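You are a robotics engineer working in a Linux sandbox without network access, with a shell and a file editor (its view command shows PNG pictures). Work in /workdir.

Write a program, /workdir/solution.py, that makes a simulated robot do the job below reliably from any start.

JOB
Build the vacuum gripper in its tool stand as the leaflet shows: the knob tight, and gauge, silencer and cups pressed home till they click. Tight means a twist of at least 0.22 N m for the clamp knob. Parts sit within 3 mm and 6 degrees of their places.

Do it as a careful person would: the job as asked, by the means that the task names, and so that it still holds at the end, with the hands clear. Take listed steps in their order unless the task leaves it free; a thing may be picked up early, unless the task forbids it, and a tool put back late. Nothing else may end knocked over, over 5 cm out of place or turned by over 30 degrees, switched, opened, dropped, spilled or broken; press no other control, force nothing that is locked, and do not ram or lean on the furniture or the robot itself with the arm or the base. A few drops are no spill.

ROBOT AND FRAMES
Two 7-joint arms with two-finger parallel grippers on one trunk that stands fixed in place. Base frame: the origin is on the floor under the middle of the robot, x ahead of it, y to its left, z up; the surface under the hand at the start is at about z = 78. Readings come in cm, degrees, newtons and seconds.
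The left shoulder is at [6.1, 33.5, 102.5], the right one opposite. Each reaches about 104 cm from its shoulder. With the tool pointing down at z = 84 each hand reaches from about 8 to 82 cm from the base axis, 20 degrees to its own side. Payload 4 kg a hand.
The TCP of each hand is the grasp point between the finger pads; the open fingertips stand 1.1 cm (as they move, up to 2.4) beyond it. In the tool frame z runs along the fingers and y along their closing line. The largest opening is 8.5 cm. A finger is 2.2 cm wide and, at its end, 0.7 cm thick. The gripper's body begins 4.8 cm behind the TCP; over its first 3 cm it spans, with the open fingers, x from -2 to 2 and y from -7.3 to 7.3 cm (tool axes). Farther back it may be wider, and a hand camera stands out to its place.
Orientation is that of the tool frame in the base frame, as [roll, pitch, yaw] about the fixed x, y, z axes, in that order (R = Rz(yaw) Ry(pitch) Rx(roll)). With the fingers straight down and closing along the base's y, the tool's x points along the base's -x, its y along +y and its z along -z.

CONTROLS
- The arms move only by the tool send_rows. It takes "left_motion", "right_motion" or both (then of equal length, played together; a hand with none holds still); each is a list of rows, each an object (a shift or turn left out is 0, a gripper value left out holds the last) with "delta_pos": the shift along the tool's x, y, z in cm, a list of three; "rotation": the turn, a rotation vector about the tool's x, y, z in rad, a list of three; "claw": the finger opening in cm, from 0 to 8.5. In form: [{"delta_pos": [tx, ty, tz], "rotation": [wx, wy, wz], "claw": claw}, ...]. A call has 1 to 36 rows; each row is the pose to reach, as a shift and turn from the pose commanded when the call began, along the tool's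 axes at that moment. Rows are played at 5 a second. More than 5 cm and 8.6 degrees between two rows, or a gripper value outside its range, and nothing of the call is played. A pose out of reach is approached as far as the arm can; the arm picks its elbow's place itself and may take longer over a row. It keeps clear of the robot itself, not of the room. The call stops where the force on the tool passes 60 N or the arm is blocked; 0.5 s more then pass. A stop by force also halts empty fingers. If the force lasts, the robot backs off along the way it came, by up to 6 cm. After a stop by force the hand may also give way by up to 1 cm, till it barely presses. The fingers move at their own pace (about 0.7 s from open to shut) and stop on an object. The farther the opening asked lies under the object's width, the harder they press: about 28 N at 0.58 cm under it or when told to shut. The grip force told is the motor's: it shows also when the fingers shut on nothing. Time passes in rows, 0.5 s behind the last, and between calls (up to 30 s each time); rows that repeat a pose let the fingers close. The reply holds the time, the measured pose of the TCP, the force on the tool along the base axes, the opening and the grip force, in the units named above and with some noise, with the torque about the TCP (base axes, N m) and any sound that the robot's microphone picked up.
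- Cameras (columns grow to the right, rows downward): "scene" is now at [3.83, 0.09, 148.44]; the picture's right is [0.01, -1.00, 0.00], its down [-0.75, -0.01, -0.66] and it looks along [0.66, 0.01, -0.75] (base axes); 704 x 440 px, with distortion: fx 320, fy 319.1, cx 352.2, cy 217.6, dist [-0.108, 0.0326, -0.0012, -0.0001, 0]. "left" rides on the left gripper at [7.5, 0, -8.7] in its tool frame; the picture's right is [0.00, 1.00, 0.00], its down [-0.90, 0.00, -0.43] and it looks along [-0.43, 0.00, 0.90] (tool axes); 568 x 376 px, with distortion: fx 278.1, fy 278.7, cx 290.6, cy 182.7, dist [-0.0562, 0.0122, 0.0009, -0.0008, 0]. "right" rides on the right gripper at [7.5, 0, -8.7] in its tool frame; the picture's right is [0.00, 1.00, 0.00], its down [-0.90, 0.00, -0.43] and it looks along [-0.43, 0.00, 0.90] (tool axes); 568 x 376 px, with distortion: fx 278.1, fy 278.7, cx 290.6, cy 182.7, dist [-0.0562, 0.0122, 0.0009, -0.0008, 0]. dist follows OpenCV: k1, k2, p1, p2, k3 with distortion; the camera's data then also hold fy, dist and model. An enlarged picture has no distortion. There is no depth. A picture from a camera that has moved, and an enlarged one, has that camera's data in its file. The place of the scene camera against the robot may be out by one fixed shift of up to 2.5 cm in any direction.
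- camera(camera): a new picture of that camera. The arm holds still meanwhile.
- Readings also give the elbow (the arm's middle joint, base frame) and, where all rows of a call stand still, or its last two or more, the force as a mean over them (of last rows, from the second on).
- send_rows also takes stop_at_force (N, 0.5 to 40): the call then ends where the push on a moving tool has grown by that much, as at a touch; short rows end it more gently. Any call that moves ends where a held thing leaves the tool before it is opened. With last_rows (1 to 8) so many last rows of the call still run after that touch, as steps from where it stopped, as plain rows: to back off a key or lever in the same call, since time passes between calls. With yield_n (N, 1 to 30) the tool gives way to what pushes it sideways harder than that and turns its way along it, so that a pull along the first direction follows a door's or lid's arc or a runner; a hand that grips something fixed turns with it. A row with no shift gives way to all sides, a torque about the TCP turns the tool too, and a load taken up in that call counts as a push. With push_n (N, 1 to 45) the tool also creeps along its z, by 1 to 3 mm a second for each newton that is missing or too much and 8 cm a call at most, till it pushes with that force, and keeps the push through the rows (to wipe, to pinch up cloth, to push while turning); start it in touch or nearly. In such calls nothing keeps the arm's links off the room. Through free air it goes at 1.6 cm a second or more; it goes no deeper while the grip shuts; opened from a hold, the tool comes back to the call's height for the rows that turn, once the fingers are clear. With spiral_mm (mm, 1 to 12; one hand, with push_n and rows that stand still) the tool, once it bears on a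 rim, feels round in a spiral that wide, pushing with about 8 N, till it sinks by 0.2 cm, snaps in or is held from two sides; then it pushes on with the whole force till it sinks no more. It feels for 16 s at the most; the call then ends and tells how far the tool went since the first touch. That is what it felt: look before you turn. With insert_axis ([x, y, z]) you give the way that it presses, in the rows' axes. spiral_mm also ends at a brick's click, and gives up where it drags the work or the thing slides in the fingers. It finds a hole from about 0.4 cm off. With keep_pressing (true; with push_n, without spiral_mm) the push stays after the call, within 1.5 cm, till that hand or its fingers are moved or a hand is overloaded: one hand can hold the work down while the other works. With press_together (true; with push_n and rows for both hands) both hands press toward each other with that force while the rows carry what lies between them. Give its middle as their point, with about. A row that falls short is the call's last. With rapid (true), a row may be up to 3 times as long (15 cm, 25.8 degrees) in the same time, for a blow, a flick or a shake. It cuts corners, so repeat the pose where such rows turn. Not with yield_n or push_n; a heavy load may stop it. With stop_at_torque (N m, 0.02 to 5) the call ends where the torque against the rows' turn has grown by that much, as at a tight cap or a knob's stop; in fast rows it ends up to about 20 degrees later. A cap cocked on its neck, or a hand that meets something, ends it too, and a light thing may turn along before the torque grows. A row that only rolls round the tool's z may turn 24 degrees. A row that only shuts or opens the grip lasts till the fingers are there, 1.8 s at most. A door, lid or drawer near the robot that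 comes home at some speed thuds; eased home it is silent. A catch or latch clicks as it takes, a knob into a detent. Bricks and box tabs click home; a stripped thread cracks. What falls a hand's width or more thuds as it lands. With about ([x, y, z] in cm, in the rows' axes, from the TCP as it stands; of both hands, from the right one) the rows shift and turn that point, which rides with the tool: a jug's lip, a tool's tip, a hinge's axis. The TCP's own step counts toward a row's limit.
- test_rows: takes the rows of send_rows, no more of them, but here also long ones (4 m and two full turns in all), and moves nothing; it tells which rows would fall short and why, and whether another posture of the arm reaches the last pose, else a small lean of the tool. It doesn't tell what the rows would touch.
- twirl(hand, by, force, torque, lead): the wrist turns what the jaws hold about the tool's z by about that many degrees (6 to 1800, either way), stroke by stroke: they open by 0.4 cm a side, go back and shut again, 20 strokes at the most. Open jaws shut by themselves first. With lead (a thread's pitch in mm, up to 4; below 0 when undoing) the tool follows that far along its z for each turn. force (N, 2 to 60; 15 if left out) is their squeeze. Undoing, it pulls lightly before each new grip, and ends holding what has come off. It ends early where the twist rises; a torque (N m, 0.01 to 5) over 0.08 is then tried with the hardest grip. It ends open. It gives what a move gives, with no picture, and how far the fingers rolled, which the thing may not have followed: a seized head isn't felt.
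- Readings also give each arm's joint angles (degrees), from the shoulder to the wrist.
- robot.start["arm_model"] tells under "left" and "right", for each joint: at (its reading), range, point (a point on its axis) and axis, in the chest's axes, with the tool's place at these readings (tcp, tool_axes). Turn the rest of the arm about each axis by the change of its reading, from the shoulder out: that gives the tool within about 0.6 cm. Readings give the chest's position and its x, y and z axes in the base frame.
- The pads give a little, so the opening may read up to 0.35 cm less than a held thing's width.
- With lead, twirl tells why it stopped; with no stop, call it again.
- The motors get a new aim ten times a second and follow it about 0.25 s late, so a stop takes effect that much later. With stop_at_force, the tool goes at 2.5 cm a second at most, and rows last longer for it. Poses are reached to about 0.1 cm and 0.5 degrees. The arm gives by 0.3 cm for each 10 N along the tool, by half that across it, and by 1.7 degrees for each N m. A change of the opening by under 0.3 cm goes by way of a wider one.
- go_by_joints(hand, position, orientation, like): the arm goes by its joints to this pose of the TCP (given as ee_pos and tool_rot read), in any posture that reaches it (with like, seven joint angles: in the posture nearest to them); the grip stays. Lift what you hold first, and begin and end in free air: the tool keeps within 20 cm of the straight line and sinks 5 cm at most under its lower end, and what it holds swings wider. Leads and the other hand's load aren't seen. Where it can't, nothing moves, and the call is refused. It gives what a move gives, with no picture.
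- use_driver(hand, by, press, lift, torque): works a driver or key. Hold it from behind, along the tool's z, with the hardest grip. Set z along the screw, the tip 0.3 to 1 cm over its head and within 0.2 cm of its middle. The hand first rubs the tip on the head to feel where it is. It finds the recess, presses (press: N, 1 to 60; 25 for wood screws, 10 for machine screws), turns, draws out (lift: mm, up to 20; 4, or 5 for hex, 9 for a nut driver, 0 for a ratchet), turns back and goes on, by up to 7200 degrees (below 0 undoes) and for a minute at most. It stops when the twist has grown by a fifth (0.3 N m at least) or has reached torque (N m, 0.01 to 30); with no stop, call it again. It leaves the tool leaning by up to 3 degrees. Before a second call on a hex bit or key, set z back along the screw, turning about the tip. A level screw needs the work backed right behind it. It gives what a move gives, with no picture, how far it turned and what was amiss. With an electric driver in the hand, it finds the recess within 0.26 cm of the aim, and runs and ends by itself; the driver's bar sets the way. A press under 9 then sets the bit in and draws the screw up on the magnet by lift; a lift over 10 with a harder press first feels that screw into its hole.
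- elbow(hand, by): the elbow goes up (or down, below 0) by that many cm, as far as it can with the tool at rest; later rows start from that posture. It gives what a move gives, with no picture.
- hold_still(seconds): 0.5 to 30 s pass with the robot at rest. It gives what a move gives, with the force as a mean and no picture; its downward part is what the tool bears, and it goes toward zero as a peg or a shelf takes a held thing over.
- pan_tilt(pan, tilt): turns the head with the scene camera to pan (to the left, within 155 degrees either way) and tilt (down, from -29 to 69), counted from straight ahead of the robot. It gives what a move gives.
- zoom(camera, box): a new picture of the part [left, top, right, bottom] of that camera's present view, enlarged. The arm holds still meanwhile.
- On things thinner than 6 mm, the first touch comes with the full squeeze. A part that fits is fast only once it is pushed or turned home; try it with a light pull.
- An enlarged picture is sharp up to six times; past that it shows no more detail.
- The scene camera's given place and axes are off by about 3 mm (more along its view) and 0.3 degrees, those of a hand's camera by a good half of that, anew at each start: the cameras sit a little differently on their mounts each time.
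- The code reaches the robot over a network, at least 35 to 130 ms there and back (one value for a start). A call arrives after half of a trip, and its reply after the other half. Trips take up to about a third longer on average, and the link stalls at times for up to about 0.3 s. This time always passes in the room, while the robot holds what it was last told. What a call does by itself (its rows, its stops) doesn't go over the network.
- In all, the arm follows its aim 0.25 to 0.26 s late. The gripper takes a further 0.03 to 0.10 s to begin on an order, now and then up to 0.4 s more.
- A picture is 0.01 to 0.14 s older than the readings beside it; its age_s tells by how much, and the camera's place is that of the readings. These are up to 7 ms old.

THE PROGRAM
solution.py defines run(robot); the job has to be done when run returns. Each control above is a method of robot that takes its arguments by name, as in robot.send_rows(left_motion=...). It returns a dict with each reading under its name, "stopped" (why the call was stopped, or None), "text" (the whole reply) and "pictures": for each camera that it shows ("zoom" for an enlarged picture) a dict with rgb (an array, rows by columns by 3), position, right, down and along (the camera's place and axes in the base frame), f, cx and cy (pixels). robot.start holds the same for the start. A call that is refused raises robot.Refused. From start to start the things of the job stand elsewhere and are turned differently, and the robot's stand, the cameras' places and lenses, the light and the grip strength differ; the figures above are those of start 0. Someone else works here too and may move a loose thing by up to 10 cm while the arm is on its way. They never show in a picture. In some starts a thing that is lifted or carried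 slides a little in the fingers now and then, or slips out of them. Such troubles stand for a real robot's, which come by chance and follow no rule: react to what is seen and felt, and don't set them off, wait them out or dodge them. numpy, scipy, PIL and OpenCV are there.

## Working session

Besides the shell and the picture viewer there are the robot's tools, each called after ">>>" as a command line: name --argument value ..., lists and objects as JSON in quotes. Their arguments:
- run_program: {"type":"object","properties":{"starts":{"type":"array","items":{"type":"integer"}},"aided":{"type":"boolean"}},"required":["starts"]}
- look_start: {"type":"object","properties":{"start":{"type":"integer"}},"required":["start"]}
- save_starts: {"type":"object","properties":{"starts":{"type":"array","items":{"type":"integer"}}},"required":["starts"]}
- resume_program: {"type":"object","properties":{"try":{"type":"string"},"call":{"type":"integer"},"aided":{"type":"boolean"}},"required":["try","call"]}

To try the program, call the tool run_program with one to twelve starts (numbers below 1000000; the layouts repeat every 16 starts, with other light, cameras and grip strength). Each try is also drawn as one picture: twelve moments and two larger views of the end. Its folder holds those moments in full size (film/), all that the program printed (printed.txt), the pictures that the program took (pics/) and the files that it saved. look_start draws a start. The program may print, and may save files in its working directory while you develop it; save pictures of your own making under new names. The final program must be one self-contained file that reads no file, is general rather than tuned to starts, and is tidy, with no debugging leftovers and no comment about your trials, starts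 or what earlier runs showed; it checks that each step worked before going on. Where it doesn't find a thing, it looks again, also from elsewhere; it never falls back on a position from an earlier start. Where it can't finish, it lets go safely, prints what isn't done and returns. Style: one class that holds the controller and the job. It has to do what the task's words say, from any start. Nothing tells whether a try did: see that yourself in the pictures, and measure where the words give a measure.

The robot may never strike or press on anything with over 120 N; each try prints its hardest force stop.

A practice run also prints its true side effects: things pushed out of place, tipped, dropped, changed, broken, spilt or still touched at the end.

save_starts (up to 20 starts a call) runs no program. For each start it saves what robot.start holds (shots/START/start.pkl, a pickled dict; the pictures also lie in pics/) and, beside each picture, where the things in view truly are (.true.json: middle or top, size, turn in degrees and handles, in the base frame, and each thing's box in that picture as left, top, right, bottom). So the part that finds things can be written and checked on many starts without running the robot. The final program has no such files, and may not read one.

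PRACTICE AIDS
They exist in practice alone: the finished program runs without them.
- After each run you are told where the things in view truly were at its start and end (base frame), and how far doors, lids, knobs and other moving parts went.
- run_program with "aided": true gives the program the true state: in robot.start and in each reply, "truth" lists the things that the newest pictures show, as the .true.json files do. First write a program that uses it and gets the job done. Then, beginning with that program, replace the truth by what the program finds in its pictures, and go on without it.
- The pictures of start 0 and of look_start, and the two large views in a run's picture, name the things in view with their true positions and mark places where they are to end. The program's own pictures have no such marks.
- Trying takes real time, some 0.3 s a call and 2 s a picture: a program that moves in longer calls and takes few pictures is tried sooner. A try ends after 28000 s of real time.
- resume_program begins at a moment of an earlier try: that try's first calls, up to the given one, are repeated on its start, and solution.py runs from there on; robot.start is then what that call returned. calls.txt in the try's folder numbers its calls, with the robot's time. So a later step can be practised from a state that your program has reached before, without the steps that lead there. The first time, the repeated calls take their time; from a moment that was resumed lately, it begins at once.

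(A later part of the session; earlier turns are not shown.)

```bash
cd /workdir/dev; cat p6_class.py
```

```text
# ------------------------------------------------------------------------------------- the job

LEVEL_SLACK = (0.1, 0.1, 0.002, 0.01, 0.01, 1)  # how far a built part may be off its last measured pose
TALL = 12  # what stands higher above the table than this is no part of the job
SURE, FAINT = 1.0, 0.68  # a sighting's score above which it is seldom false, and below which it is seldom true
# Where the table is looked over; for a further search also with what turn of the hand and least score.
MIDDLE = (54, 0, 0)
STATIONS = ((46, 30), (72, 30), (72, 0), (46, 0), (46, -30), (72, -30))
LOOKOUTS = ([(x, y, 50, 0.85) for x, y in STATIONS]
            + [(x, y, 110, 0.72) for y in (44, 15, -15, -44) for x in (34, 56, 76)])


class GripperBuilder:
    """Drives the two arms through the job. A step that does not work out raises RuntimeError."""

    def __init__(self, robot):
        self.robot = robot
        self.state = robot.start
        self.hands = []
        for name in SIDE:
            shoulder = np.add(self.state['chest position'], self.state['arm_model'][name]['point'][1])
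            hand = Bag(name=name, shoulder=shoulder, mount=MOUNT, balance=None, offsets=[], parked=False,
                       samples=1, width=8.5, load=None)
            hand.aim = self.tool(hand)
            self.hands.append(hand)
        self.floor = 78.0
        self.things = []
        self.built = {}
        self.seats = [Bag(part=part, host=host, offset=offset, thing=None)
                      for part in LEAFLET for host, offset in part.seats]
        self.clutter = np.zeros((0, 6))  # raised points of no known thing, each with the line that it was seen along
        self.trays = []
        self.overviews = {}
        self.lookouts = list(LOOKOUTS)
        self.losses = []
        self.mirages = []
        self.failed_poses = []
        self.trail = [np.array(STATIONS[0])]
        self.heard = ''

    # ---- readings and moves

    def ask(self, control, **arguments):
        try:
            reply = getattr(self.robot, control)(**arguments)
        except self.robot.Refused as refusal:
            raise RuntimeError(f'{control} was refused: {refusal}') from None
        self.heard += str(reply.get('heard', ''))
        if 'left_ee_pos' in reply:
            self.state = reply
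        return reply

    def reading(self, hand, name):
        return np.array(self.state[f'{hand.name}_{name}'], float)

    def tool(self, hand):
        turn = Rotation.from_euler('xyz', self.reading(hand, 'tool_rot'), degrees=True)
        return pose(self.reading(hand, 'ee_pos'), turn.as_rotvec(degrees=True))

    def resync(self, hand):
        """Estimates the commanded pose from the measured one and from how far the arm gives."""
        tool = self.tool(hand)
        force = self.reading(hand, 'contact_force') @ tool[:3, :3]
        give = -force * [0.015, 0.015, 0.038] if np.linalg.norm(force) > 3 else np.zeros(3)
        hand.aim, hand.samples = tool @ pose(give), 0

    def play(self, hand, poses, width=None, **options):
        """Sends the poses as rows. Gives the reason if the call was stopped."""
        poses, stopped = list(poses), None
        while poses and not stopped:
            rows = rows_of(hand.aim, poses[:36])
            count = next((i for i, r in enumerate(rows) if np.linalg.norm(r['rotation']) > 2.9), len(rows))
            if width is not None:
                hand.width = rows[0]['claw'] = float(np.clip(width, 0, 8.5))
            stopped = self.ask('send_rows', **{f'{hand.name}_motion': rows[:count]}, **options)['stopped']
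            hand.aim, poses = poses[count - 1], poses[count:]
            error = inverse(hand.aim) @ self.tool(hand)
            astray = np.linalg.norm(error[:3, 3]) > 0.5 or np.linalg.norm(turn_of(error)) > 1.5
            if stopped or astray or 'push_n' in options:
                self.resync(hand)
            elif np.linalg.norm(self.reading(hand, 'contact_force')) < 3:
                hand.samples = min(hand.samples + 1, 6)
                hand.aim = hand.aim @ pose(error[:3, 3] / hand.samples, turn_of(error) / hand.samples)
            if hand.load and not hand.width and self.reading(hand, 'width') < hand.load.hold.width / 2:
                thing, hand.load = hand.load.thing, None
                self.forget(thing)
                self.trail.append(self.tool(hand)[:2, 3])
                raise RuntimeError(f'the {thing.part.name} slipped out of the fingers')
        return stopped

    def move(self, hand, goal, step=4.5, width=None, **options):
        return self.play(hand, between(hand.aim, goal, step) + [goal], width, **options)

    def set_fingers(self, hand, width):
        self.play(hand, [hand.aim], width)

    def can_follow(self, hand, poses):
        """Asks the robot whether the arm can pass through these poses."""
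        picks = np.unique(np.linspace(0, len(poses) - 1, min(len(poses), 30)).round().astype(int))
        reply = self.ask('test_rows', **{f'{hand.name}_motion': rows_of(hand.aim, [poses[i] for i in picks])})
        return 'fall short' not in reply['text']

    def go_by_joints(self, hand, goal):
        """Brings the arm through free air to the goal, in its plain posture with the elbow up."""
        arm, azimuth = posture(hand, goal), bearing(hand, goal[:3, 3])
        self.ask('go_by_joints', hand=hand.name, position=goal[:3, 3].tolist(),
                 orientation=Rotation.from_matrix(goal[:3, :3]).as_euler('xyz', degrees=True).tolist(),
                 like=[float(a) for a in (-SIDE[hand.name] * azimuth, 20, 0, 80, 0, arm.bend, arm.roll)])
        self.resync(hand)

    # ---- travel

    def obstacles(self, left_out=None):
        """Points on everything that stands on the table."""
        skins = [carry(t.pose, t.model.skin) for t in self.things if t is not left_out and not t.hazy]
        clutter = self.clutter[:, :3]
        for tray in self.trays:
            clutter = clutter[(np.abs(off_rim(tray, clutter)) > 0.7) | (clutter[:, 2] > self.floor + 2.2)]
        return np.vstack([clutter] + [rim_of(tray) for tray in self.trays] + skins)

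    def room(self, hand, tool, width, points, limit):
        """How far the hand and its load are from the points and from things of usual height, up to the limit."""
        bodies = [(hand_model(round(width, 1)), tool)]
        if hand.load:
            bodies.append((hand.load.thing.model, tool @ hand.load.grip))
        return min(min(gap(model, place, points, limit), carry(place, model.corners)[:, 2].min() - self.floor - 3.6)
                   for model, place in bodies)

    def route(self, hand, goal, height, pull):
        """Up to the height, back by pull, across with the turn that keeps the last joint in its range,
        and down to the goal. Gives the rising, the level and the sinking poses."""
        tops = [shifted(p, (0, 0, height - p[2, 3])) for p in (hand.aim, goal)]
        a, d = [within_reach(hand, p) for p in tops]
        b, c = [within_reach(hand, shifted(p, (-np.clip(p[0, 3] - 45, 0, pull), 0, 0))) for p in tops]
        rolls = np.r_[self.reading(hand, 'joint angles')[6], posture(hand, [b] + between(b, c) + [goal]).roll]
        laps = SIDE[hand.name] * round(np.unwrap(rolls, period=360)[-1] / 360)
        across = [within_reach(hand, p) for p in between(b, c, 4.2, laps)]
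        level = [p for u, v in zip([b] + across, across) for p in between(u, v, 4.9)]
        return between(hand.aim, a, 3), between(a, b) + level + between(c, d), between(d, goal, 3)

    def travel(self, hand, goal, width=None):
        """Goes to the goal, with the other hand out of the way."""
        for other in self.hands:
            if other is not hand:
                self.park(other)
        hand.parked = False
        self.follow(hand, goal, width)

    def way_to(self, hand, goal, width):
        """The lowest way to the goal that leaves room all round; None if the arm cannot follow it."""
        points, ways, wanted = self.obstacles(hand.load and hand.load.thing), [], 1.4
        opening = max(float(self.reading(hand, 'width')), width or 0)
        for rise, pull in ((0, 0), (2, 0), (4, 0), (7, 0), (4, 14), (8, 14), (12, 0), (12, 20), (18, 25)):
            up, level, down = self.route(hand, goal, max(hand.aim[2, 3], goal[2, 3]) + rise, pull)
            probes = [p for a, b in zip(up[-1:] + level, level) for p in between(a, b, 2.3)]
            room = min(self.room(hand, p, opening, points, wanted) for p in probes)
            ways.append((room - 0.03 * len(ways), up + level + down + [goal]))
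            if room >= wanted:
                break
        poses = max(ways, key=lambda way: way[0])[1]
        return poses if self.can_follow(hand, poses) else None

    def follow(self, hand, goal, width):
        """Goes to the goal. The arm's posture is put right first if it is odd, or if it bars the way."""
        if abs((self.reading(hand, 'elbow') - hand.shoulder) @ posture(hand, hand.aim).normal) > 7:
            self.ask('elbow', hand=hand.name, by=25)
        joints = self.reading(hand, 'joint angles')
        poses = joints[5] > 0 and abs(joints[4]) < 100 and self.way_to(hand, goal, width)
        if not poses:
            self.unwind(hand)
            poses = self.way_to(hand, goal, width)
        if not poses or self.play(hand, poses, width) or np.linalg.norm(self.tool(hand)[:3, 3] - goal[:3, 3]) > 0.6:
            self.failed_poses.append(goal)
            raise RuntimeError(f'the {hand.name} hand did not get to {goal[:3, 3].round()}')

    def unwind(self, hand):
        """Raises the hand, draws it back from the far side of the table, and gives the arm its plain posture."""
        for height, back in ((15, 0), (24, ramp(hand.aim[0, 3] - 55))):
            rise = ramp(self.floor + height - hand.aim[2, 3])
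            self.move(hand, within_reach(hand, shifted(hand.aim, (-back, 0, rise))), 3)
        self.go_by_joints(hand, hand_pose((44, 30 * SIDE[hand.name], self.floor + 26), 160 * SIDE[hand.name]))

    def park(self, hand):
        """Takes the hand to its own side, out of the other one's way."""
        if not hand.parked:
            side = SIDE[hand.name]
            yaw = side * np.clip(205 - self.reading(hand, 'joint angles')[6], 70, 340)
            self.follow(hand, hand_pose((38, 47 * side, self.floor + 23), yaw), None)
            hand.parked = True

    # ---- looking

    def look(self, hand, at=None, radius=None):
        """An enlarged picture by the hand's camera: of a ball around a point, or of all above the fingers.
        The tool's place in it is the mean of the last reading and of what the camera's own data give."""
        camera = self.robot.start['pictures'][hand.name]
        size, tool = np.array(camera['rgb'].shape[1::-1]), self.tool(hand)
        middle, half = size * [0.5, 0.4], size * 0.4
        if at is not None:
            local = carry(inverse(tool @ hand.mount), at)
            half = size / 2 * np.clip(2 * camera['f'] * radius / local[2] / size[1], 1 / 6, 1)
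            middle = np.clip([camera['cx'], camera['cy']] + camera['f'] * local[:2] / local[2], half, size - half)
        reply = self.ask('zoom', camera=hand.name, box=np.r_[middle - half, middle + half].tolist())
        view = view_of(reply['pictures']['zoom'])
        if hand.balance is None and at is None:
            table = np.median(view.image[:view.size[1] // 2].reshape(-1, 3), 0)
            hand.balance = np.float32(TABLE_COLOUR * table[1] / table)
        pictured = view.pose @ inverse(MOUNT)
        hand.offsets.append(pictured[:3, 3] - tool[:3, 3])
        tool = shifted(pictured, -(hand.offsets[-1] + np.median(hand.offsets, 0)) / 2)
        view.tool, view.pose, view.balance = tool, tool @ hand.mount, hand.balance
        view.blockers = [(hand_model(round(float(self.reading(hand, 'width')), 1), False), tool)]
        return view

    def blockers(self, thing):
        """The other things near enough to hide some of this one."""
        return [(t.model, t.pose) for t in self.things if t is not thing and not t.hazy
                and np.linalg.norm(t.pose[:3, 3] - thing.pose[:3, 3]) < t.model.radius + thing.model.radius + 5]

    def scan(self, x, y, turn=0):
        """Three pictures of the table around a point, from high up, and the relief that they show."""
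        hand = self.nearer_hand((x, y))
        side, x, y = SIDE[hand.name], np.clip(x, 44, 78), np.clip(y, -44, 44)
        azimuth, turn = bearing(hand, (x, y)), min(turn, 250 - 2.5 * x)
        station, views = pose((x, y, self.floor), (0, 0, side * (ramp(side * azimuth + 20) + turn))), []
        for at in ((-16, 5 * side, 33), (-16, -5 * side, 33), (-11, 0, 33)):
            goal = within_reach(hand, station @ hand_pose(at, 0, (0, -12, 0)))
            self.move(hand, goal) if views else self.travel(hand, goal, 8.5)
            views.insert(0, self.look(hand))
            views[0].free = free_pixels(views[0])
        points = relief(views[0], views[1:], self.floor)
        self.overviews[round(x / 10), round(y / 10)] = Bag(**{**vars(views[0]), 'slopes': None, 'tints': None})
        station = Bag(at=np.array([x, y]), views=views, points=points[points[:, 2] > self.floor + 0.7])
        stale = in_core(station, self.clutter) & (self.clutter[:, 2] < self.floor + 7)
        rays = unit(station.points - views[0].pose[:3, 3])
        self.clutter = np.vstack([self.clutter[~stale], np.c_[station.points, rays]])
        self.trays = station.trays = trays_among(self.clutter[:, :3], self.floor)
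        return station

    def digest(self, station, parts, least=0.95, rise=0, lying=None):
        """Brings the map up to date with a scan, seeking these parts at about so high above the table, and one
        kind also on its side. Near a place where such a part was lost, less than the least score will do."""
        def overlap(a, b):
            inner = carry(a.pose, a.model.middle + 0.7 * (a.model.skin - a.model.middle))
            return np.mean(distance(b.model, carry(inverse(b.pose), inner)) < 0) > 0.15

        known = [t for t in self.things if t.seat or t.fast or not in_core(station, t.pose[:3, 3])
                 or agreement(t.model, t.pose, station.views, self.blockers(t), 0.1) > 0.45]
        chart = chart_of(station, self.floor, rise)
        fresh = [thing for part in parts for thing in sightings(chart, part, FAINT, part is lying)]
        for thing in fresh:
            thing.hazy = rise > 0
            thing.score -= self.doubt(thing) + 0.25 * thing.hazy
        self.things = []
        for thing in sorted(known + fresh, key=lambda t: -t.score - 9 * t.fast):
            if any(thing is t for t in fresh):
                alike = [(t.model, t.pose) for t in self.things if t.part.colour == thing.part.colour and t.part.seats]
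                likely = any(part is thing.part and np.linalg.norm(at - thing.pose[:2, 3]) < 15
                             for part, at in self.losses)
                if (thing.score < (FAINT if likely else least)
< truncated lines 261-513 >
...in(clear - 1.5, gap(shut, tool, low, 1.2), *[gap(model, tool, low, 1.2) for tool in tools],
                   3 * gap(model, tool, carry(place, thing.model.skin), 1),
                   3 * (carry(tool, model.corners)[:, 2].min() - base + 0.4))
        return 5 * ramp(1.2 - room) ** 2 + 40 * ramp(0.3 - room) + 15 * (room < 0.1)

    def distrust(self, tools):
        """The cost of tool poses that are like one which has failed before, and go as deep."""
        cost = np.zeros(tools.shape[:-2])
        for failed in self.failed_poses:
            change = inverse(failed) @ tools
            near = (np.linalg.norm(change[..., :2, 3], axis=-1) < 3.5) & (change[..., 2, 3] > -0.4)
            cost += 12 * (near & (change[..., 0, 0] > 0.93))
        return cost

    def best_plan(self, hand, takes, goals, bound=np.inf):
        """The cheapest pair of a grasp of one thing and a goal for this hand, if it costs less than the bound."""
        thing = takes[0].thing
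        costs = np.array([take.cost for take in takes])
        if not hand.load:
            tools = np.array([take.tool for take in takes])
            turn = np.abs(posture(hand, tools).roll - self.reading(hand, 'joint angles')[6])
            costs = costs + strain(hand, tools, 1.5) + self.distrust(tools) + 3 * hand.parked + 0.005 * turn
        takes, costs = [take for take, cost in zip(takes, costs) if cost < bound], costs[costs < bound]
        if not takes:
            return None
        puts = np.array([goal.pose for goal in goals]) @ inverse(np.array([take.grip for take in takes]))[:, None]
        costs = costs[:, None] + strain(hand, puts, goals[0].rise) + self.distrust(puts) + [g.cost for g in goals]
        if goals[0].seat:
            costs[[not take.hold.final or (thing.part.kind == 'knob' and take.grip[2, 2] > -0.998)
                   for take in takes]] = np.inf
        points, at_put, best = self.obstacles(thing), {}, None
        for i, j in zip(*np.unravel_index(np.argsort(costs, axis=None), costs.shape)):
            if costs[i, j] >= bound - 0.3:
                break
            take, goal, put, key = takes[i], goals[j], puts[i, j], puts[i, j].round(1).tobytes()
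            if take.crowding is None:
                take.crowding = self.crowding(take.tool, take.hold.width, thing.pose, thing, points)
            if costs[i, j] + take.crowding < bound:
                if key not in at_put:
                    at_put[key] = self.crowding(put, take.hold.width, goal.pose, thing, points)
                if costs[i, j] + take.crowding + at_put[key] < bound:
                    bound = costs[i, j] + take.crowding + at_put[key]
                    best = Bag(hand=hand, take=take, goal=goal, cost=bound)
        return best

    def plan(self, things, hands):
        """The best way to bring one of the things to a seat, or else to a place where it is easier to take."""
        best = Bag(cost=140, hand=None)
        offers = [(thing, [hands[0].load] if hands[0].load else grasps(thing)) for thing in things]
        for direct in (True, False):
            for thing, takes in offers:
                if direct or best.cost > 20:
                    goals = self.seat_goals(thing) if direct else self.table_goals(thing)
                    for goal in goals:
                        goal.cost += 40 * ramp(1.2 - thing.score) + (0 if direct else 6 + 15 * thing.moves)
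                    for hand in hands:
                        best = self.best_plan(hand, takes, goals, best.cost) or best
        if not best.hand:
            raise RuntimeError(f'no way was found to move the {things[0].part.name}')
        return best

    # ---- handling

    def hover(self, hand, take):
        self.travel(hand, within_reach(hand, take.tool @ pose((0, 0, -7)), take.tool[:3, 3]), take.hold.width + PLAY)

    def pick(self, hand, take):
        """Closes the fingers on the thing."""
        name, width = take.thing.part.name, take.hold.width
        self.hover(hand, take)
        above = hand.aim
        blocked = self.move(hand, take.tool, 0.6, stop_at_force=5)
        blocked = blocked and np.linalg.norm(self.tool(hand)[:3, 3] - take.tool[:3, 3]) > 0.3
        if not blocked:
            miss = inverse(self.tool(hand)) @ take.tool
            self.set_fingers(hand, 0)
            if 0.78 * width < self.reading(hand, 'width') < width + 0.14:
                take.grip = pose(miss[:3, 3] * [1, 0, 1], turn_of(miss) * [0, 1, 0]) @ take.grip
                hand.load, take.crowding, take.thing.fast = take, 0, False
                return
            self.set_fingers(hand, width + PLAY)
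        self.failed_poses.append(take.tool)
        self.move(hand, above, 2)
        raise RuntimeError(f'the hand was stopped above the {name}' if blocked else f'the {name} was not gripped')

    def release(self, hand):
        """Opens the fingers and draws them back."""
        load, hand.load = hand.load, None
        load.thing.pose = self.tool(hand) @ load.grip
        self.set_fingers(hand, max(load.hold.width + PLAY, float(self.reading(hand, 'width'))))
        back = [within_reach(hand, hand.aim @ pose((0, 0, -d)), load.thing.pose[:3, 3]) for d in (3, 7)]
        self.play(hand, between(hand.aim, back[0], 1) + between(*back, 2) + back[1:])

    def bring(self, hand, goal, least):
        """Carries the load over its goal and measures both again. Gives the goal, which is chosen anew if
        the load has slid in the fingers or the stand has been moved."""
        load = hand.load
        self.move(hand, shifted(hand.aim, 1.5 * UP), 0.5, stop_at_force=12)
        for _ in range(3):
            self.trail.append(goal.pose[:2, 3])
            self.travel(hand, shifted(goal.pose @ inverse(load.grip), goal.rise * UP))
            before, middle = load.grip, carry(self.tool(hand) @ load.grip, load.thing.model.middle)
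            view = self.look(hand, middle - goal.rise / 2 * UP, max(load.thing.model.radius + 1, 5))
            self.measure_grip(hand, view, least)
            slide = before @ inverse(load.grip)
            if goal.seat and not self.measure_host(goal.seat, [view]):
                self.follow_stand(self.scan(*self.built['stand'].pose[:2, 3]))
            elif np.linalg.norm(slide[:3, 3]) < 0.6 and np.linalg.norm(turn_of(slide)) < 4:
                goal.pose = self.seat_pose(goal.seat) @ goal.turn if goal.seat else goal.pose
                return goal
            goal = self.plan([load.thing], [hand]).goal
        raise RuntimeError(f'the {load.thing.part.name} could not be lined up with its place')

    def set_down(self, hand, goal):
        thing = hand.load.thing
        self.move(hand, shifted(goal.pose @ inverse(hand.load.grip), -1.0 * UP), 0.3, stop_at_force=4)
        self.release(hand)
        thing.moves += 1

    def insert(self, hand, goal):
        """Lets the load down into its seat, feeling for the way if it meets a rim. Tells whether it is home."""
        def home():
            if part.clicks:
                return 'snap' in self.heard and height() < 0.4
            return height() < 0.3 + THREAD_TRAVEL * (part.kind == 'knob')

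        def height():
            return self.tool(hand)[2, 3] - seated[2, 3]

        part, seated = hand.load.thing.part, goal.pose @ inverse(hand.load.grip)
        down = (-UP @ seated[:3, :3]).tolist()
        if height() > part.entry + 0.6:
            self.move(hand, shifted(seated, (part.entry + 0.4) * UP), 1.0, stop_at_force=8)
        self.heard = ''
        stopped = self.move(hand, shifted(seated, -0.6 * UP), 0.3, stop_at_force=8)
        if not stopped and height() < -0.45 and np.linalg.norm(self.reading(hand, 'contact_force')) < 2.5:
            return False
        for second in (False, True):
            feel = {'spiral_mm': 3} if second and (height() > 0.6 or not part.clicks) else {}
            if not home():
                self.play(hand, [hand.aim] * 4, push_n=9, insert_axis=down, **feel)
            if not home():
                self.move(hand, shifted(self.tool(hand), -(height() + 0.6) * UP), 0.3, stop_at_force=8)
        return home()

    def tighten(self, hand, seat):
        """Turns the knob down its stud till the twist rises."""
        load = hand.load
        hand.load = None
        try:
            for _ in range(6):
                reply = self.ask('twirl', hand=hand.name, by=800, force=15, torque=TIGHT, lead=10 * THREAD_PITCH)
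                self.resync(hand)
                if 'torque' in (reply['stopped'] or ''):
                    return True
                tool = hand_pose(self.seat_pose(seat)[:3, 3], hand_terms(hand.aim)[3])
                self.move(hand, shifted(tool, load.grip[2, 3] * UP), 0.5, stop_at_force=8)
            return False
        finally:
            hand.load = load
            load.grip = inverse(self.tool(hand)) @ self.seat_pose(seat)

    def straighten(self, hand, seat):
        """Turns the seated load, or the cross arm on whose nipple it is, back within its play if it is out of
        square with the stand."""
        thing, tool = hand.load.thing, self.tool(hand)
        thing.pose = tool @ hand.load.grip
        if thing.part.kind in ('sleeve', 'cup'):
            thing = self.built[seat.host]
        error = (heading(inverse(self.built['stand'].pose) @ thing.pose) + 22.5) % 45 - 22.5
        square = thing.pose @ spin(-error)
        if 0.9 < abs(error) < 7 and not self.move(hand, square @ inverse(thing.pose) @ tool, 0.1, stop_at_force=8):
            thing.pose = square

    def claim(self, thing):
        """Counts the thing as built in if it sits in an open seat, and is fast there if it has to be."""
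        part = thing.part
        for seat in self.open_seats(part) if thing.fast or not (part.clicks or part.kind == 'knob') else ():
            place = self.seat_pose(seat)
            error = inverse(place) @ thing.pose
            turn = 0 if part.turns is ANY_TURN else min((wrap(heading(error) - t) for t in part.turns), key=abs)
            low = abs(error[2, 3]) < (0.5 if thing.fast else 0.25)
            if low and np.hypot(*error[:2, 3]) < 0.3 and tilt_of(error) < 5 and abs(turn) < 4.5:
                thing.pose = place @ pose((*error[:2, 3], 0), (0, 0, turn))
                thing.seat, thing.score, seat.thing, self.built[part.kind] = seat, np.inf, thing, thing
                print(f'The {part.name} is in its place.')
                return True
        return False

    def approach(self, part):
        """Goes over the handiest of the sighted parts and measures it. A sighting that cannot be borne out
        is dropped, and doubted from then on."""
        self.search(part)
        things, absent = self.loose(part), False
        try:
            plan = self.plan(things, self.hands)
            things = [plan.take.thing]
            self.hover(plan.hand, plan.take)
            absent = not self.measure(plan.hand, things[0])
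            if absent:
                raise RuntimeError(f'the {part.name} is not where it was seen')
            return things[0]
        finally:
            self.trail = [thing.pose[:2, 3] for thing in things]
            for thing in things:
                if absent or thing.score <= SURE:
                    self.dismiss(thing)

    def install(self, part):
        """Brings one part of this kind to a seat, or a step nearer to that."""
        self.let_go()
        thing = self.approach(part)
        if self.claim(thing):
            return
        plan = self.plan([thing], self.hands)
        hand, goal = plan.hand, plan.goal
        self.pick(hand, plan.take)
        for again in range(3):
            if again or not goal.begun:
                goal = self.bring(hand, goal, 0.7 if again else 0.3)
            if not goal.seat:
                self.set_down(hand, goal)
                return
            if self.insert(hand, goal):
                break
        else:
            raise RuntimeError(f'the {part.name} does not go in')
        thing.fast = part.kind != 'knob' or self.tighten(hand, goal.seat)
        if part.kind not in ('knob', 'gauge', 'silencer'):
            self.straighten(hand, goal.seat)
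        self.release(hand)
        thing.pose = self.seat_pose(goal.seat) @ goal.turn
        if not (self.measure(hand, thing) and self.claim(thing)):
            raise RuntimeError(f'the {part.name} is not seen in its place')

    def let_go(self):
        """Sets down on bare table whatever a hand still holds."""
        for hand in self.hands:
            if hand.load:
                plan = self.best_plan(hand, [hand.load], self.table_goals(hand.load.thing))
                if plan:
                    self.travel(hand, shifted(plan.goal.pose @ inverse(hand.load.grip), 4 * UP))
                    self.trail.append(plan.goal.pose[:2, 3])
                self.move(hand, shifted(hand.aim, (self.floor - hand.aim[2, 3]) * UP), 0.4, stop_at_force=4)
                self.release(hand)

    def recover(self, part):
        """Frees the hands and looks again at the places where the last step has been. A part that is not
        seen there may have fallen into the seat under it."""
        self.let_go()
        seen, last = [], self.trail[-1]
        self.losses += [(part, at) for at in self.trail]
        for at in self.trail[::-1] + [np.mean(self.trail, 0)]:
            if not seen or (self.missing(part) and np.linalg.norm(np.array(seen) - at, axis=1).min() > 8):
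                self.seek(part, self.scan(*at))
                seen.append(at)
        if self.missing(part):
            self.lookouts[:0] = [(*at, turn, 0.9) for turn in (60, 120) for at in seen]
        for seat in self.open_seats(part):
            guess = thing_of(part, self.seat_pose(seat), SURE)
            if self.missing(part) and np.linalg.norm(guess.pose[:2, 3] - last) < 4 and self.doubt(guess) < 0.3:
                self.things.insert(0, guess)
                self.unclutter(guess)

    def attempt(self, step, *arguments):
        """Runs the step and tells whether it worked out."""
        try:
            step(*arguments)
        except Exception as error:
            print(f'Trouble: {error}.')
            return False
        return True

    def build(self):
        self.survey()
        for part in LEAFLET:
            self.lookouts = list(LOOKOUTS)
            for _ in range(2 * len(part.seats) + 10):
                if self.open_seats(part) and not self.attempt(self.install, part):
                    self.attempt(self.recover, part)
            if self.open_seats(part):
                raise RuntimeError(f'the {part.name} could not be put in')

    def run(self):
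        self.attempt(self.build)
        self.attempt(self.let_go)
        for hand in self.hands:
            self.attempt(self.park, hand)
        missing = [seat.part.name for seat in self.seats if not seat.thing]
        print(f'Not done: {", ".join(missing)}.' if missing else 'The vacuum gripper is built.')


def run(robot):
    GripperBuilder(robot).run()
```

```bash
cd /workdir/dev; sed -n 258,516p p6_class.py
```

```text
                likely = any(part is thing.part and np.linalg.norm(at - thing.pose[:2, 3]) < 15
                             for part, at in self.losses)
                if (thing.score < (FAINT if likely else least)
                        or colour_share(thing.model, thing.pose, station.views, thing.model.coats, alike, 5) < 0.2):
                    continue
            if thing.seat or not any(overlap(thing, t) or overlap(t, thing) for t in self.things):
                self.things.append(thing)
                self.unclutter(thing)

    def dismiss(self, thing):
        """Takes a sighting that was not borne out off the map, and doubts its like from then on."""
        self.mirages.append((thing.part, carry(thing.pose, thing.model.middle)))
        self.forget(thing)

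    def doubt(self, thing):
        """Grows with each close look that has shown no such part at this place."""
        middle = carry(thing.pose, thing.model.middle)
        return 0.25 * sum(part is thing.part and np.linalg.norm(at - middle) < 2 for part, at in self.mirages)

    def unclutter(self, thing):
        """Drops the points that show this thing, also those whose depth was misjudged."""
        back = inverse(thing.pose)
        points, rays = carry(back, self.clutter[:, :3]), self.clutter[:, 3:] @ back[:3, :3].T
        near = np.linalg.norm(points - thing.model.middle, axis=1) < thing.model.radius + 3
        near[near] = np.any([distance(thing.model, points[near] + along * rays[near]) < 0.4
                             for along in np.arange(-2.5, 2.6, 0.5)], 0)
        self.clutter = self.clutter[~near]

    def forget(self, thing):
        self.things = [t for t in self.things if t is not thing]

    def nearer_hand(self, at):
        """The free hand for a job at this point; one that is already out is preferred."""
        free = [hand for hand in self.hands if not hand.load]
        return min(free, key=lambda hand: np.linalg.norm(hand.shoulder[:2] - at[:2]) + 8 * hand.parked)

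    def survey(self):
        """Finds the stand, gauges the cameras on it, and maps the parts."""
        for hand in self.hands:
            self.go_by_joints(hand, hand_pose((38, 47 * SIDE[hand.name], self.floor + 26), 70 * SIDE[hand.name]))
            hand.parked = True
        x, y, turn = MIDDLE
        for lookout in LOOKOUTS:
            self.digest(self.scan(x, y, turn), [STAND], 0.8)
            x, y, turn, _ = lookout
            if self.things:
                stand = self.things[0]
                if self.calibrate(stand):
                    break
                self.dismiss(stand)
                x, y = stand.pose[:2, 3]
        else:
            raise RuntimeError('the tool stand was not found')
        stand.seat, stand.score = True, np.inf
        self.things, self.built, self.overviews, self.clutter = [stand], {'stand': stand}, {}, self.clutter[:0]
        for x, y in STATIONS:
            self.digest(self.scan(x, y), LEAFLET)

    def calibrate(self, stand):
        """Measures the stand and each camera's mount by views from all round, and the stand's height by touch.
        Tells whether all the views show the stand as it should be."""
        hands = sorted(self.hands, key=lambda h: np.linalg.norm(h.shoulder - stand.pose[:3, 3]))
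        for hand in hands:
            views = self.views_round(hand, stand)
            for rise in (1.0, 0.002) if hand is hands[0] else (0.002,):
                place, mount = fit_mount(stand.model, upright(stand.pose, self.floor), views, rise)
                match, reversed_match = [agreement(stand.model, place @ spin(a), views) for a in STAND.facings]
                if match < max(0.72, reversed_match):
                    return False
                stand.pose, hand.mount = place, mount
                if rise == 1.0:
                    self.feel_floor(hand, stand)
        return True

    def views_round(self, hand, stand):
        top, points, views = carry(stand.pose, (0, 0, 1.6)), self.obstacles(), []
        for turn, pitch, away in ((30, -15, 28), (70, 0, 19), (160, 0, 19), (250, 0, 19), (250, 15, 30)):
            tool = hand_pose((0, 0, 0), bearing(hand, top) + SIDE[hand.name] * turn) @ pose(turn=(0, pitch, 0))
            goals = [within_reach(hand, shifted(tool, top - carry(tool @ MOUNT, (0, 0, away + more))), top)
                     for more in (0, 4, 8, 12)]
            self.travel(hand, max(goals, key=lambda goal: self.room(hand, goal, 8.5, points, 2.5)))
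            views.append(self.look(hand, top, 8.5))
        return views

    def feel_floor(self, hand, stand):
        """Touches the top of the stand with the shut fingers, to learn the height of the table."""
        spots = carry(stand.pose, [(-5.5, 0.5, 1.6), (5.5, 0.5, 1.6)])
        spot = min(spots, key=lambda p: np.linalg.norm(p - hand.shoulder))
        tool = within_reach(hand, hand_pose(spot + 10 * UP, hand_terms(hand.aim)[3]), spot)
        self.travel(hand, tool, 0)
        tips = corners((-1.12, 1.12), (-0.7, 0.7), (fingertip(0),))
        drop = carry(tool, tips)[:, 2].min() - spot[2]
        if self.move(hand, shifted(tool, -(drop + 0.8) * UP), 0.4, stop_at_force=4):
            self.move(hand, shifted(hand.aim, -0.15 * UP))
            felt = carry(self.tool(hand), tips)[:, 2].min() - 1.6
        else:
            felt = np.inf
        self.floor = felt if abs(felt - stand.pose[2, 3]) < 0.5 else stand.pose[2, 3]
        self.move(hand, tool)

    def search(self, part):
        """Goes on looking the table over, from other sides and farther out, till such a part is found."""
        while not self.loose(part):
            if not self.lookouts:
                raise RuntimeError(f'no {part.name} was found')
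            x, y, turn, least = self.lookouts.pop(0)
            self.seek(part, self.scan(x, y, turn), least)

    def seek(self, part, station, least=0.95):
        """Takes in a scan. A part that is still missing is also sought on top of the stand and the work."""
        at_work = np.abs(station.at - self.built['stand'].pose[:2, 3]).max() < 20
        if at_work:
            self.follow_stand(station)
        self.digest(station, self.wanted(), least, 0, part)
        for rise in (1.4, 4.4, 5.8):
            if at_work and self.missing(part):
                self.digest(station, [part], least - 0.15, rise, part)

    def follow_stand(self, station):
        """If the scan shows that the stand has been moved, moves it on the map with all that is built on it."""
        stand, work = self.built['stand'], [thing for thing in self.things if thing.seat]
        before = agreement(stand.model, stand.pose, station.views, self.blockers(stand), 0.05)
        for seen in sightings(chart_of(station, self.floor), STAND, 0.7) if before < 0.6 else ():
            change = upright(seen.pose, self.floor) @ inverse(stand.pose)
            blockers = [(thing.model, change @ thing.pose) for thing in work if thing is not stand]
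            place, match = fit(stand.model, change @ stand.pose, station.views, LEVEL_SLACK, blockers)
            if match > max(before + 0.15, 0.6):
                change = upright(place, self.floor) @ inverse(stand.pose)
                for thing in work:
                    thing.pose = change @ thing.pose
                print('The tool stand has been moved.')
                break
        for thing in work:
            self.unclutter(thing)

    def measure(self, hand, thing):
        """Measures the thing, and the seats that it is close to, in two close views. Tells whether it is there."""
        at, radius = carry(thing.pose, thing.model.middle), max(thing.model.radius + 1.2, 3.8)
        views, points = [self.look(hand, at, radius)], self.obstacles()
        sides = [within_reach(hand, hand.aim @ pose((0, side, -1)), at) for side in (-5, 5)]
        self.move(hand, max(sides, key=lambda tool: self.room(hand, tool, hand.width, points, 2.5)))
        views.append(self.look(hand, at, radius))
        blockers = self.blockers(thing)
        place, match = locate(thing.part, thing.pose, views, blockers)
        if match < 0.55 or colour_share(thing.model, place, views, thing.model.coats, blockers) < 0.12:
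            return False
        thing.pose, thing.score, thing.hazy = place, max(thing.score, 1.3), False
        self.unclutter(thing)
        for seat in self.open_seats(thing.part):
            if np.linalg.norm(self.seat_pose(seat)[:2, 3] - place[:2, 3]) < 1:
                self.measure_host(seat, views)
        return True

    def measure_host(self, seat, views):
        """Measures the part that bears the seat. Tells whether it, or else the stand, is seen where it was."""
        host, stand = self.built[seat.host], self.built['stand']
        place, match = fit(host.model, host.pose, views, LEVEL_SLACK, self.blockers(host), 0.25)
        if match > 0.5:
            host.pose = upright(place, host.pose[2, 3])
        return match > 0.5 or agreement(stand.model, stand.pose, views, self.blockers(stand), 0.12) > 0.5

    def measure_grip(self, hand, view, least):
        """Measures how the held part sits in the fingers. It is taken to have slid or tipped along the pads
        only if that fits the view clearly better."""
        def refit(starts, along, deep, tip, reach):
            slack = (along, 0.03 + 0.02 * rock, deep, 0.2 + rock, tip, 3)
            return max((fit(model, start, [view], slack, (), reach, view.tool) for start in starts), key=lambda f: f[1])

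        def moved(shift, tip, side):
            return view.tool @ pivot @ pose(shift, (side, tip, 0)) @ inverse(pivot) @ load.grip

        load = hand.load
        model, rock, pivot = load.thing.model, load.hold.rock, pose(carry(load.grip, load.hold.at))
        pitch, sides = 3 if model.radius > 4 else 0.02, (0, -1.5 * rock, 1.5 * rock) if rock else (0,)
        held = [moved((0, 0, 0), 0, side) for side in sides]
        place, match = refit(held[:1], 0.05, 0.03, pitch, 0.2)
        if match < 0.85:
            slid = [refit(held, 0.3, 0.8, tip, 0.7) for tip in (pitch, 15)]
            if max(match, slid[0][1], slid[1][1]) < 0.6 + 0.04 * rock:
                slides = corners(np.arange(-1.2, 1.3, 0.3), (0,), np.arange(-0.3, 1.6, 0.3))
                starts = [moved(shift, tip, side) for shift in slides for tip in range(-30, 31, 5) for side in sides]
                starts.sort(key=lambda start: -agreement(model, start, [view], (), 0.1))
                slid.append(refit(starts[:4], 0.3, 0.3, 5, 0.3))
            place, match = max([(place, match)] + [(p, m - 0.08 * (i + 1)) for i, (p, m) in enumerate(slid)],
                               key=lambda f: f[1])
        if match < least:
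            raise RuntimeError(f'the {load.thing.part.name} does not sit in the fingers as it should')
        load.thing.pose, load.grip = place, inverse(view.tool) @ place

    # ---- planning

    def open_seats(self, part):
        return [seat for seat in self.seats if seat.part is part and not seat.thing and seat.host in self.built]

    def seat_pose(self, seat):
        return self.built[seat.host].pose @ seat.offset

    def wanted(self):
        return [part for part in LEAFLET if any(seat.part is part and not seat.thing for seat in self.seats)]

    def loose(self, part):
        """The surest sightings of such parts, no more than are needed."""
        return [thing for thing in self.things if thing.part is part and not thing.seat][:len(self.open_seats(part))]

    def missing(self, part):
        return sum(thing.score > SURE for thing in self.loose(part)) < len(self.open_seats(part))

    def seat_goals(self, thing):
        """The poses at which the thing may go in, or the one at which it has begun to. The gauge is to
        face as in the leaflet if it can."""
        part, goals = thing.part, []
        for seat in self.open_seats(part):
            for turn in part.turns:
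                place = self.seat_pose(seat) @ spin(turn)
                error = inverse(place) @ thing.pose
                begun = (np.hypot(*error[:2, 3]) < 0.4 and error[2, 3] < part.entry
                         and np.linalg.norm(turn_of(error)) < 9)
                goals.append(Bag(seat=seat, turn=spin(turn), pose=place, rise=part.entry + 1.5, begun=begun,
                                 cost=15 * (part.kind == 'gauge' and turn != 0)))
        return [goal for goal in goals if goal.begun] or goals

    def table_goals(self, thing):
        """The poses at which the thing may be set down on bare table, to be taken anew. A tipped thing is
        to be turned toward upright on the way, if the hand has room for that."""
        model, points, tilt = thing.model, self.obstacles(thing), tilt_of(thing.pose)
        rests = [(0, 14)] if tilt < 45 else [(0, 14), (90, 60)] if tilt < 112 else [(90, 20), (180, 75)]
        spots = []
        for x in (33, 37, 42, 48):
            for y in range(-24, 25, 4):
                foot = np.vstack([circle(r, self.floor, (x, y)) for r in np.arange(0, min(model.radius, 3) + 0.8, 0.3)])
                free = np.linalg.norm(points[:, :2] - (x, y), axis=1).min() - model.radius
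                spots.append((ramp(4 - free) * 3 + 20 * self.roughness(foot) + 0.1 * abs(y), x, y))
        return [Bag(seat=None, pose=pose((x, y, self.floor), (0, 0, turn)) @ resting(model, (0, tip, 0)), rise=3,
                    begun=False, cost=cost + more)
                for cost, x, y in sorted(spots)[:4] for tip, more in rests for turn in range(0, 360, 20)]

    def roughness(self, points):
        """From 0, where the scans show plain table at these points, to 1."""
        shares = [1.0]
        for view in self.overviews.values():
            if in_sight(view, points, []).all():
                colours = sample(view.image, project(view, points)[None])[0] * view.balance
                odd = np.abs(np.log((colours + 5) / (np.median(colours[:, 1]) * TABLE_COLOUR + 5))).max(1) > 0.22
                shares.append(min(10 * odd.mean(), 1))
        return min(shares)

    def crowding(self, tool, width, place, thing, points):
        """The cost of how near the hand comes to things as it takes or leaves the thing at this place."""
        shut, model = hand_model(round(width, 1)), hand_model(round(width + PLAY, 1))
        base = carry(place, thing.model.corners)[:, 2].min()
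        points, tools = points[points[:, 2] > base + 0.1], [tool @ pose((0, 0, -back)) for back in (0, 3.5, 7)]
        low, tall = points[points[:, 2] < self.floor + TALL], points[points[:, 2] >= self.floor + TALL]
        clear = min(gap(model, tool, tall, 2.7) for tool in tools)
        if clear < 0.7:
            return np.inf
        room = min(clear - 1.5, gap(shut, tool, low, 1.2), *[gap(model, tool, low, 1.2) for tool in tools],
                   3 * gap(model, tool, carry(place, thing.model.skin), 1),
                   3 * (carry(tool, model.corners)[:, 2].min() - base + 0.4))
        return 5 * ramp(1.2 - room) ** 2 + 40 * ramp(0.3 - room) + 15 * (room < 0.1)
```

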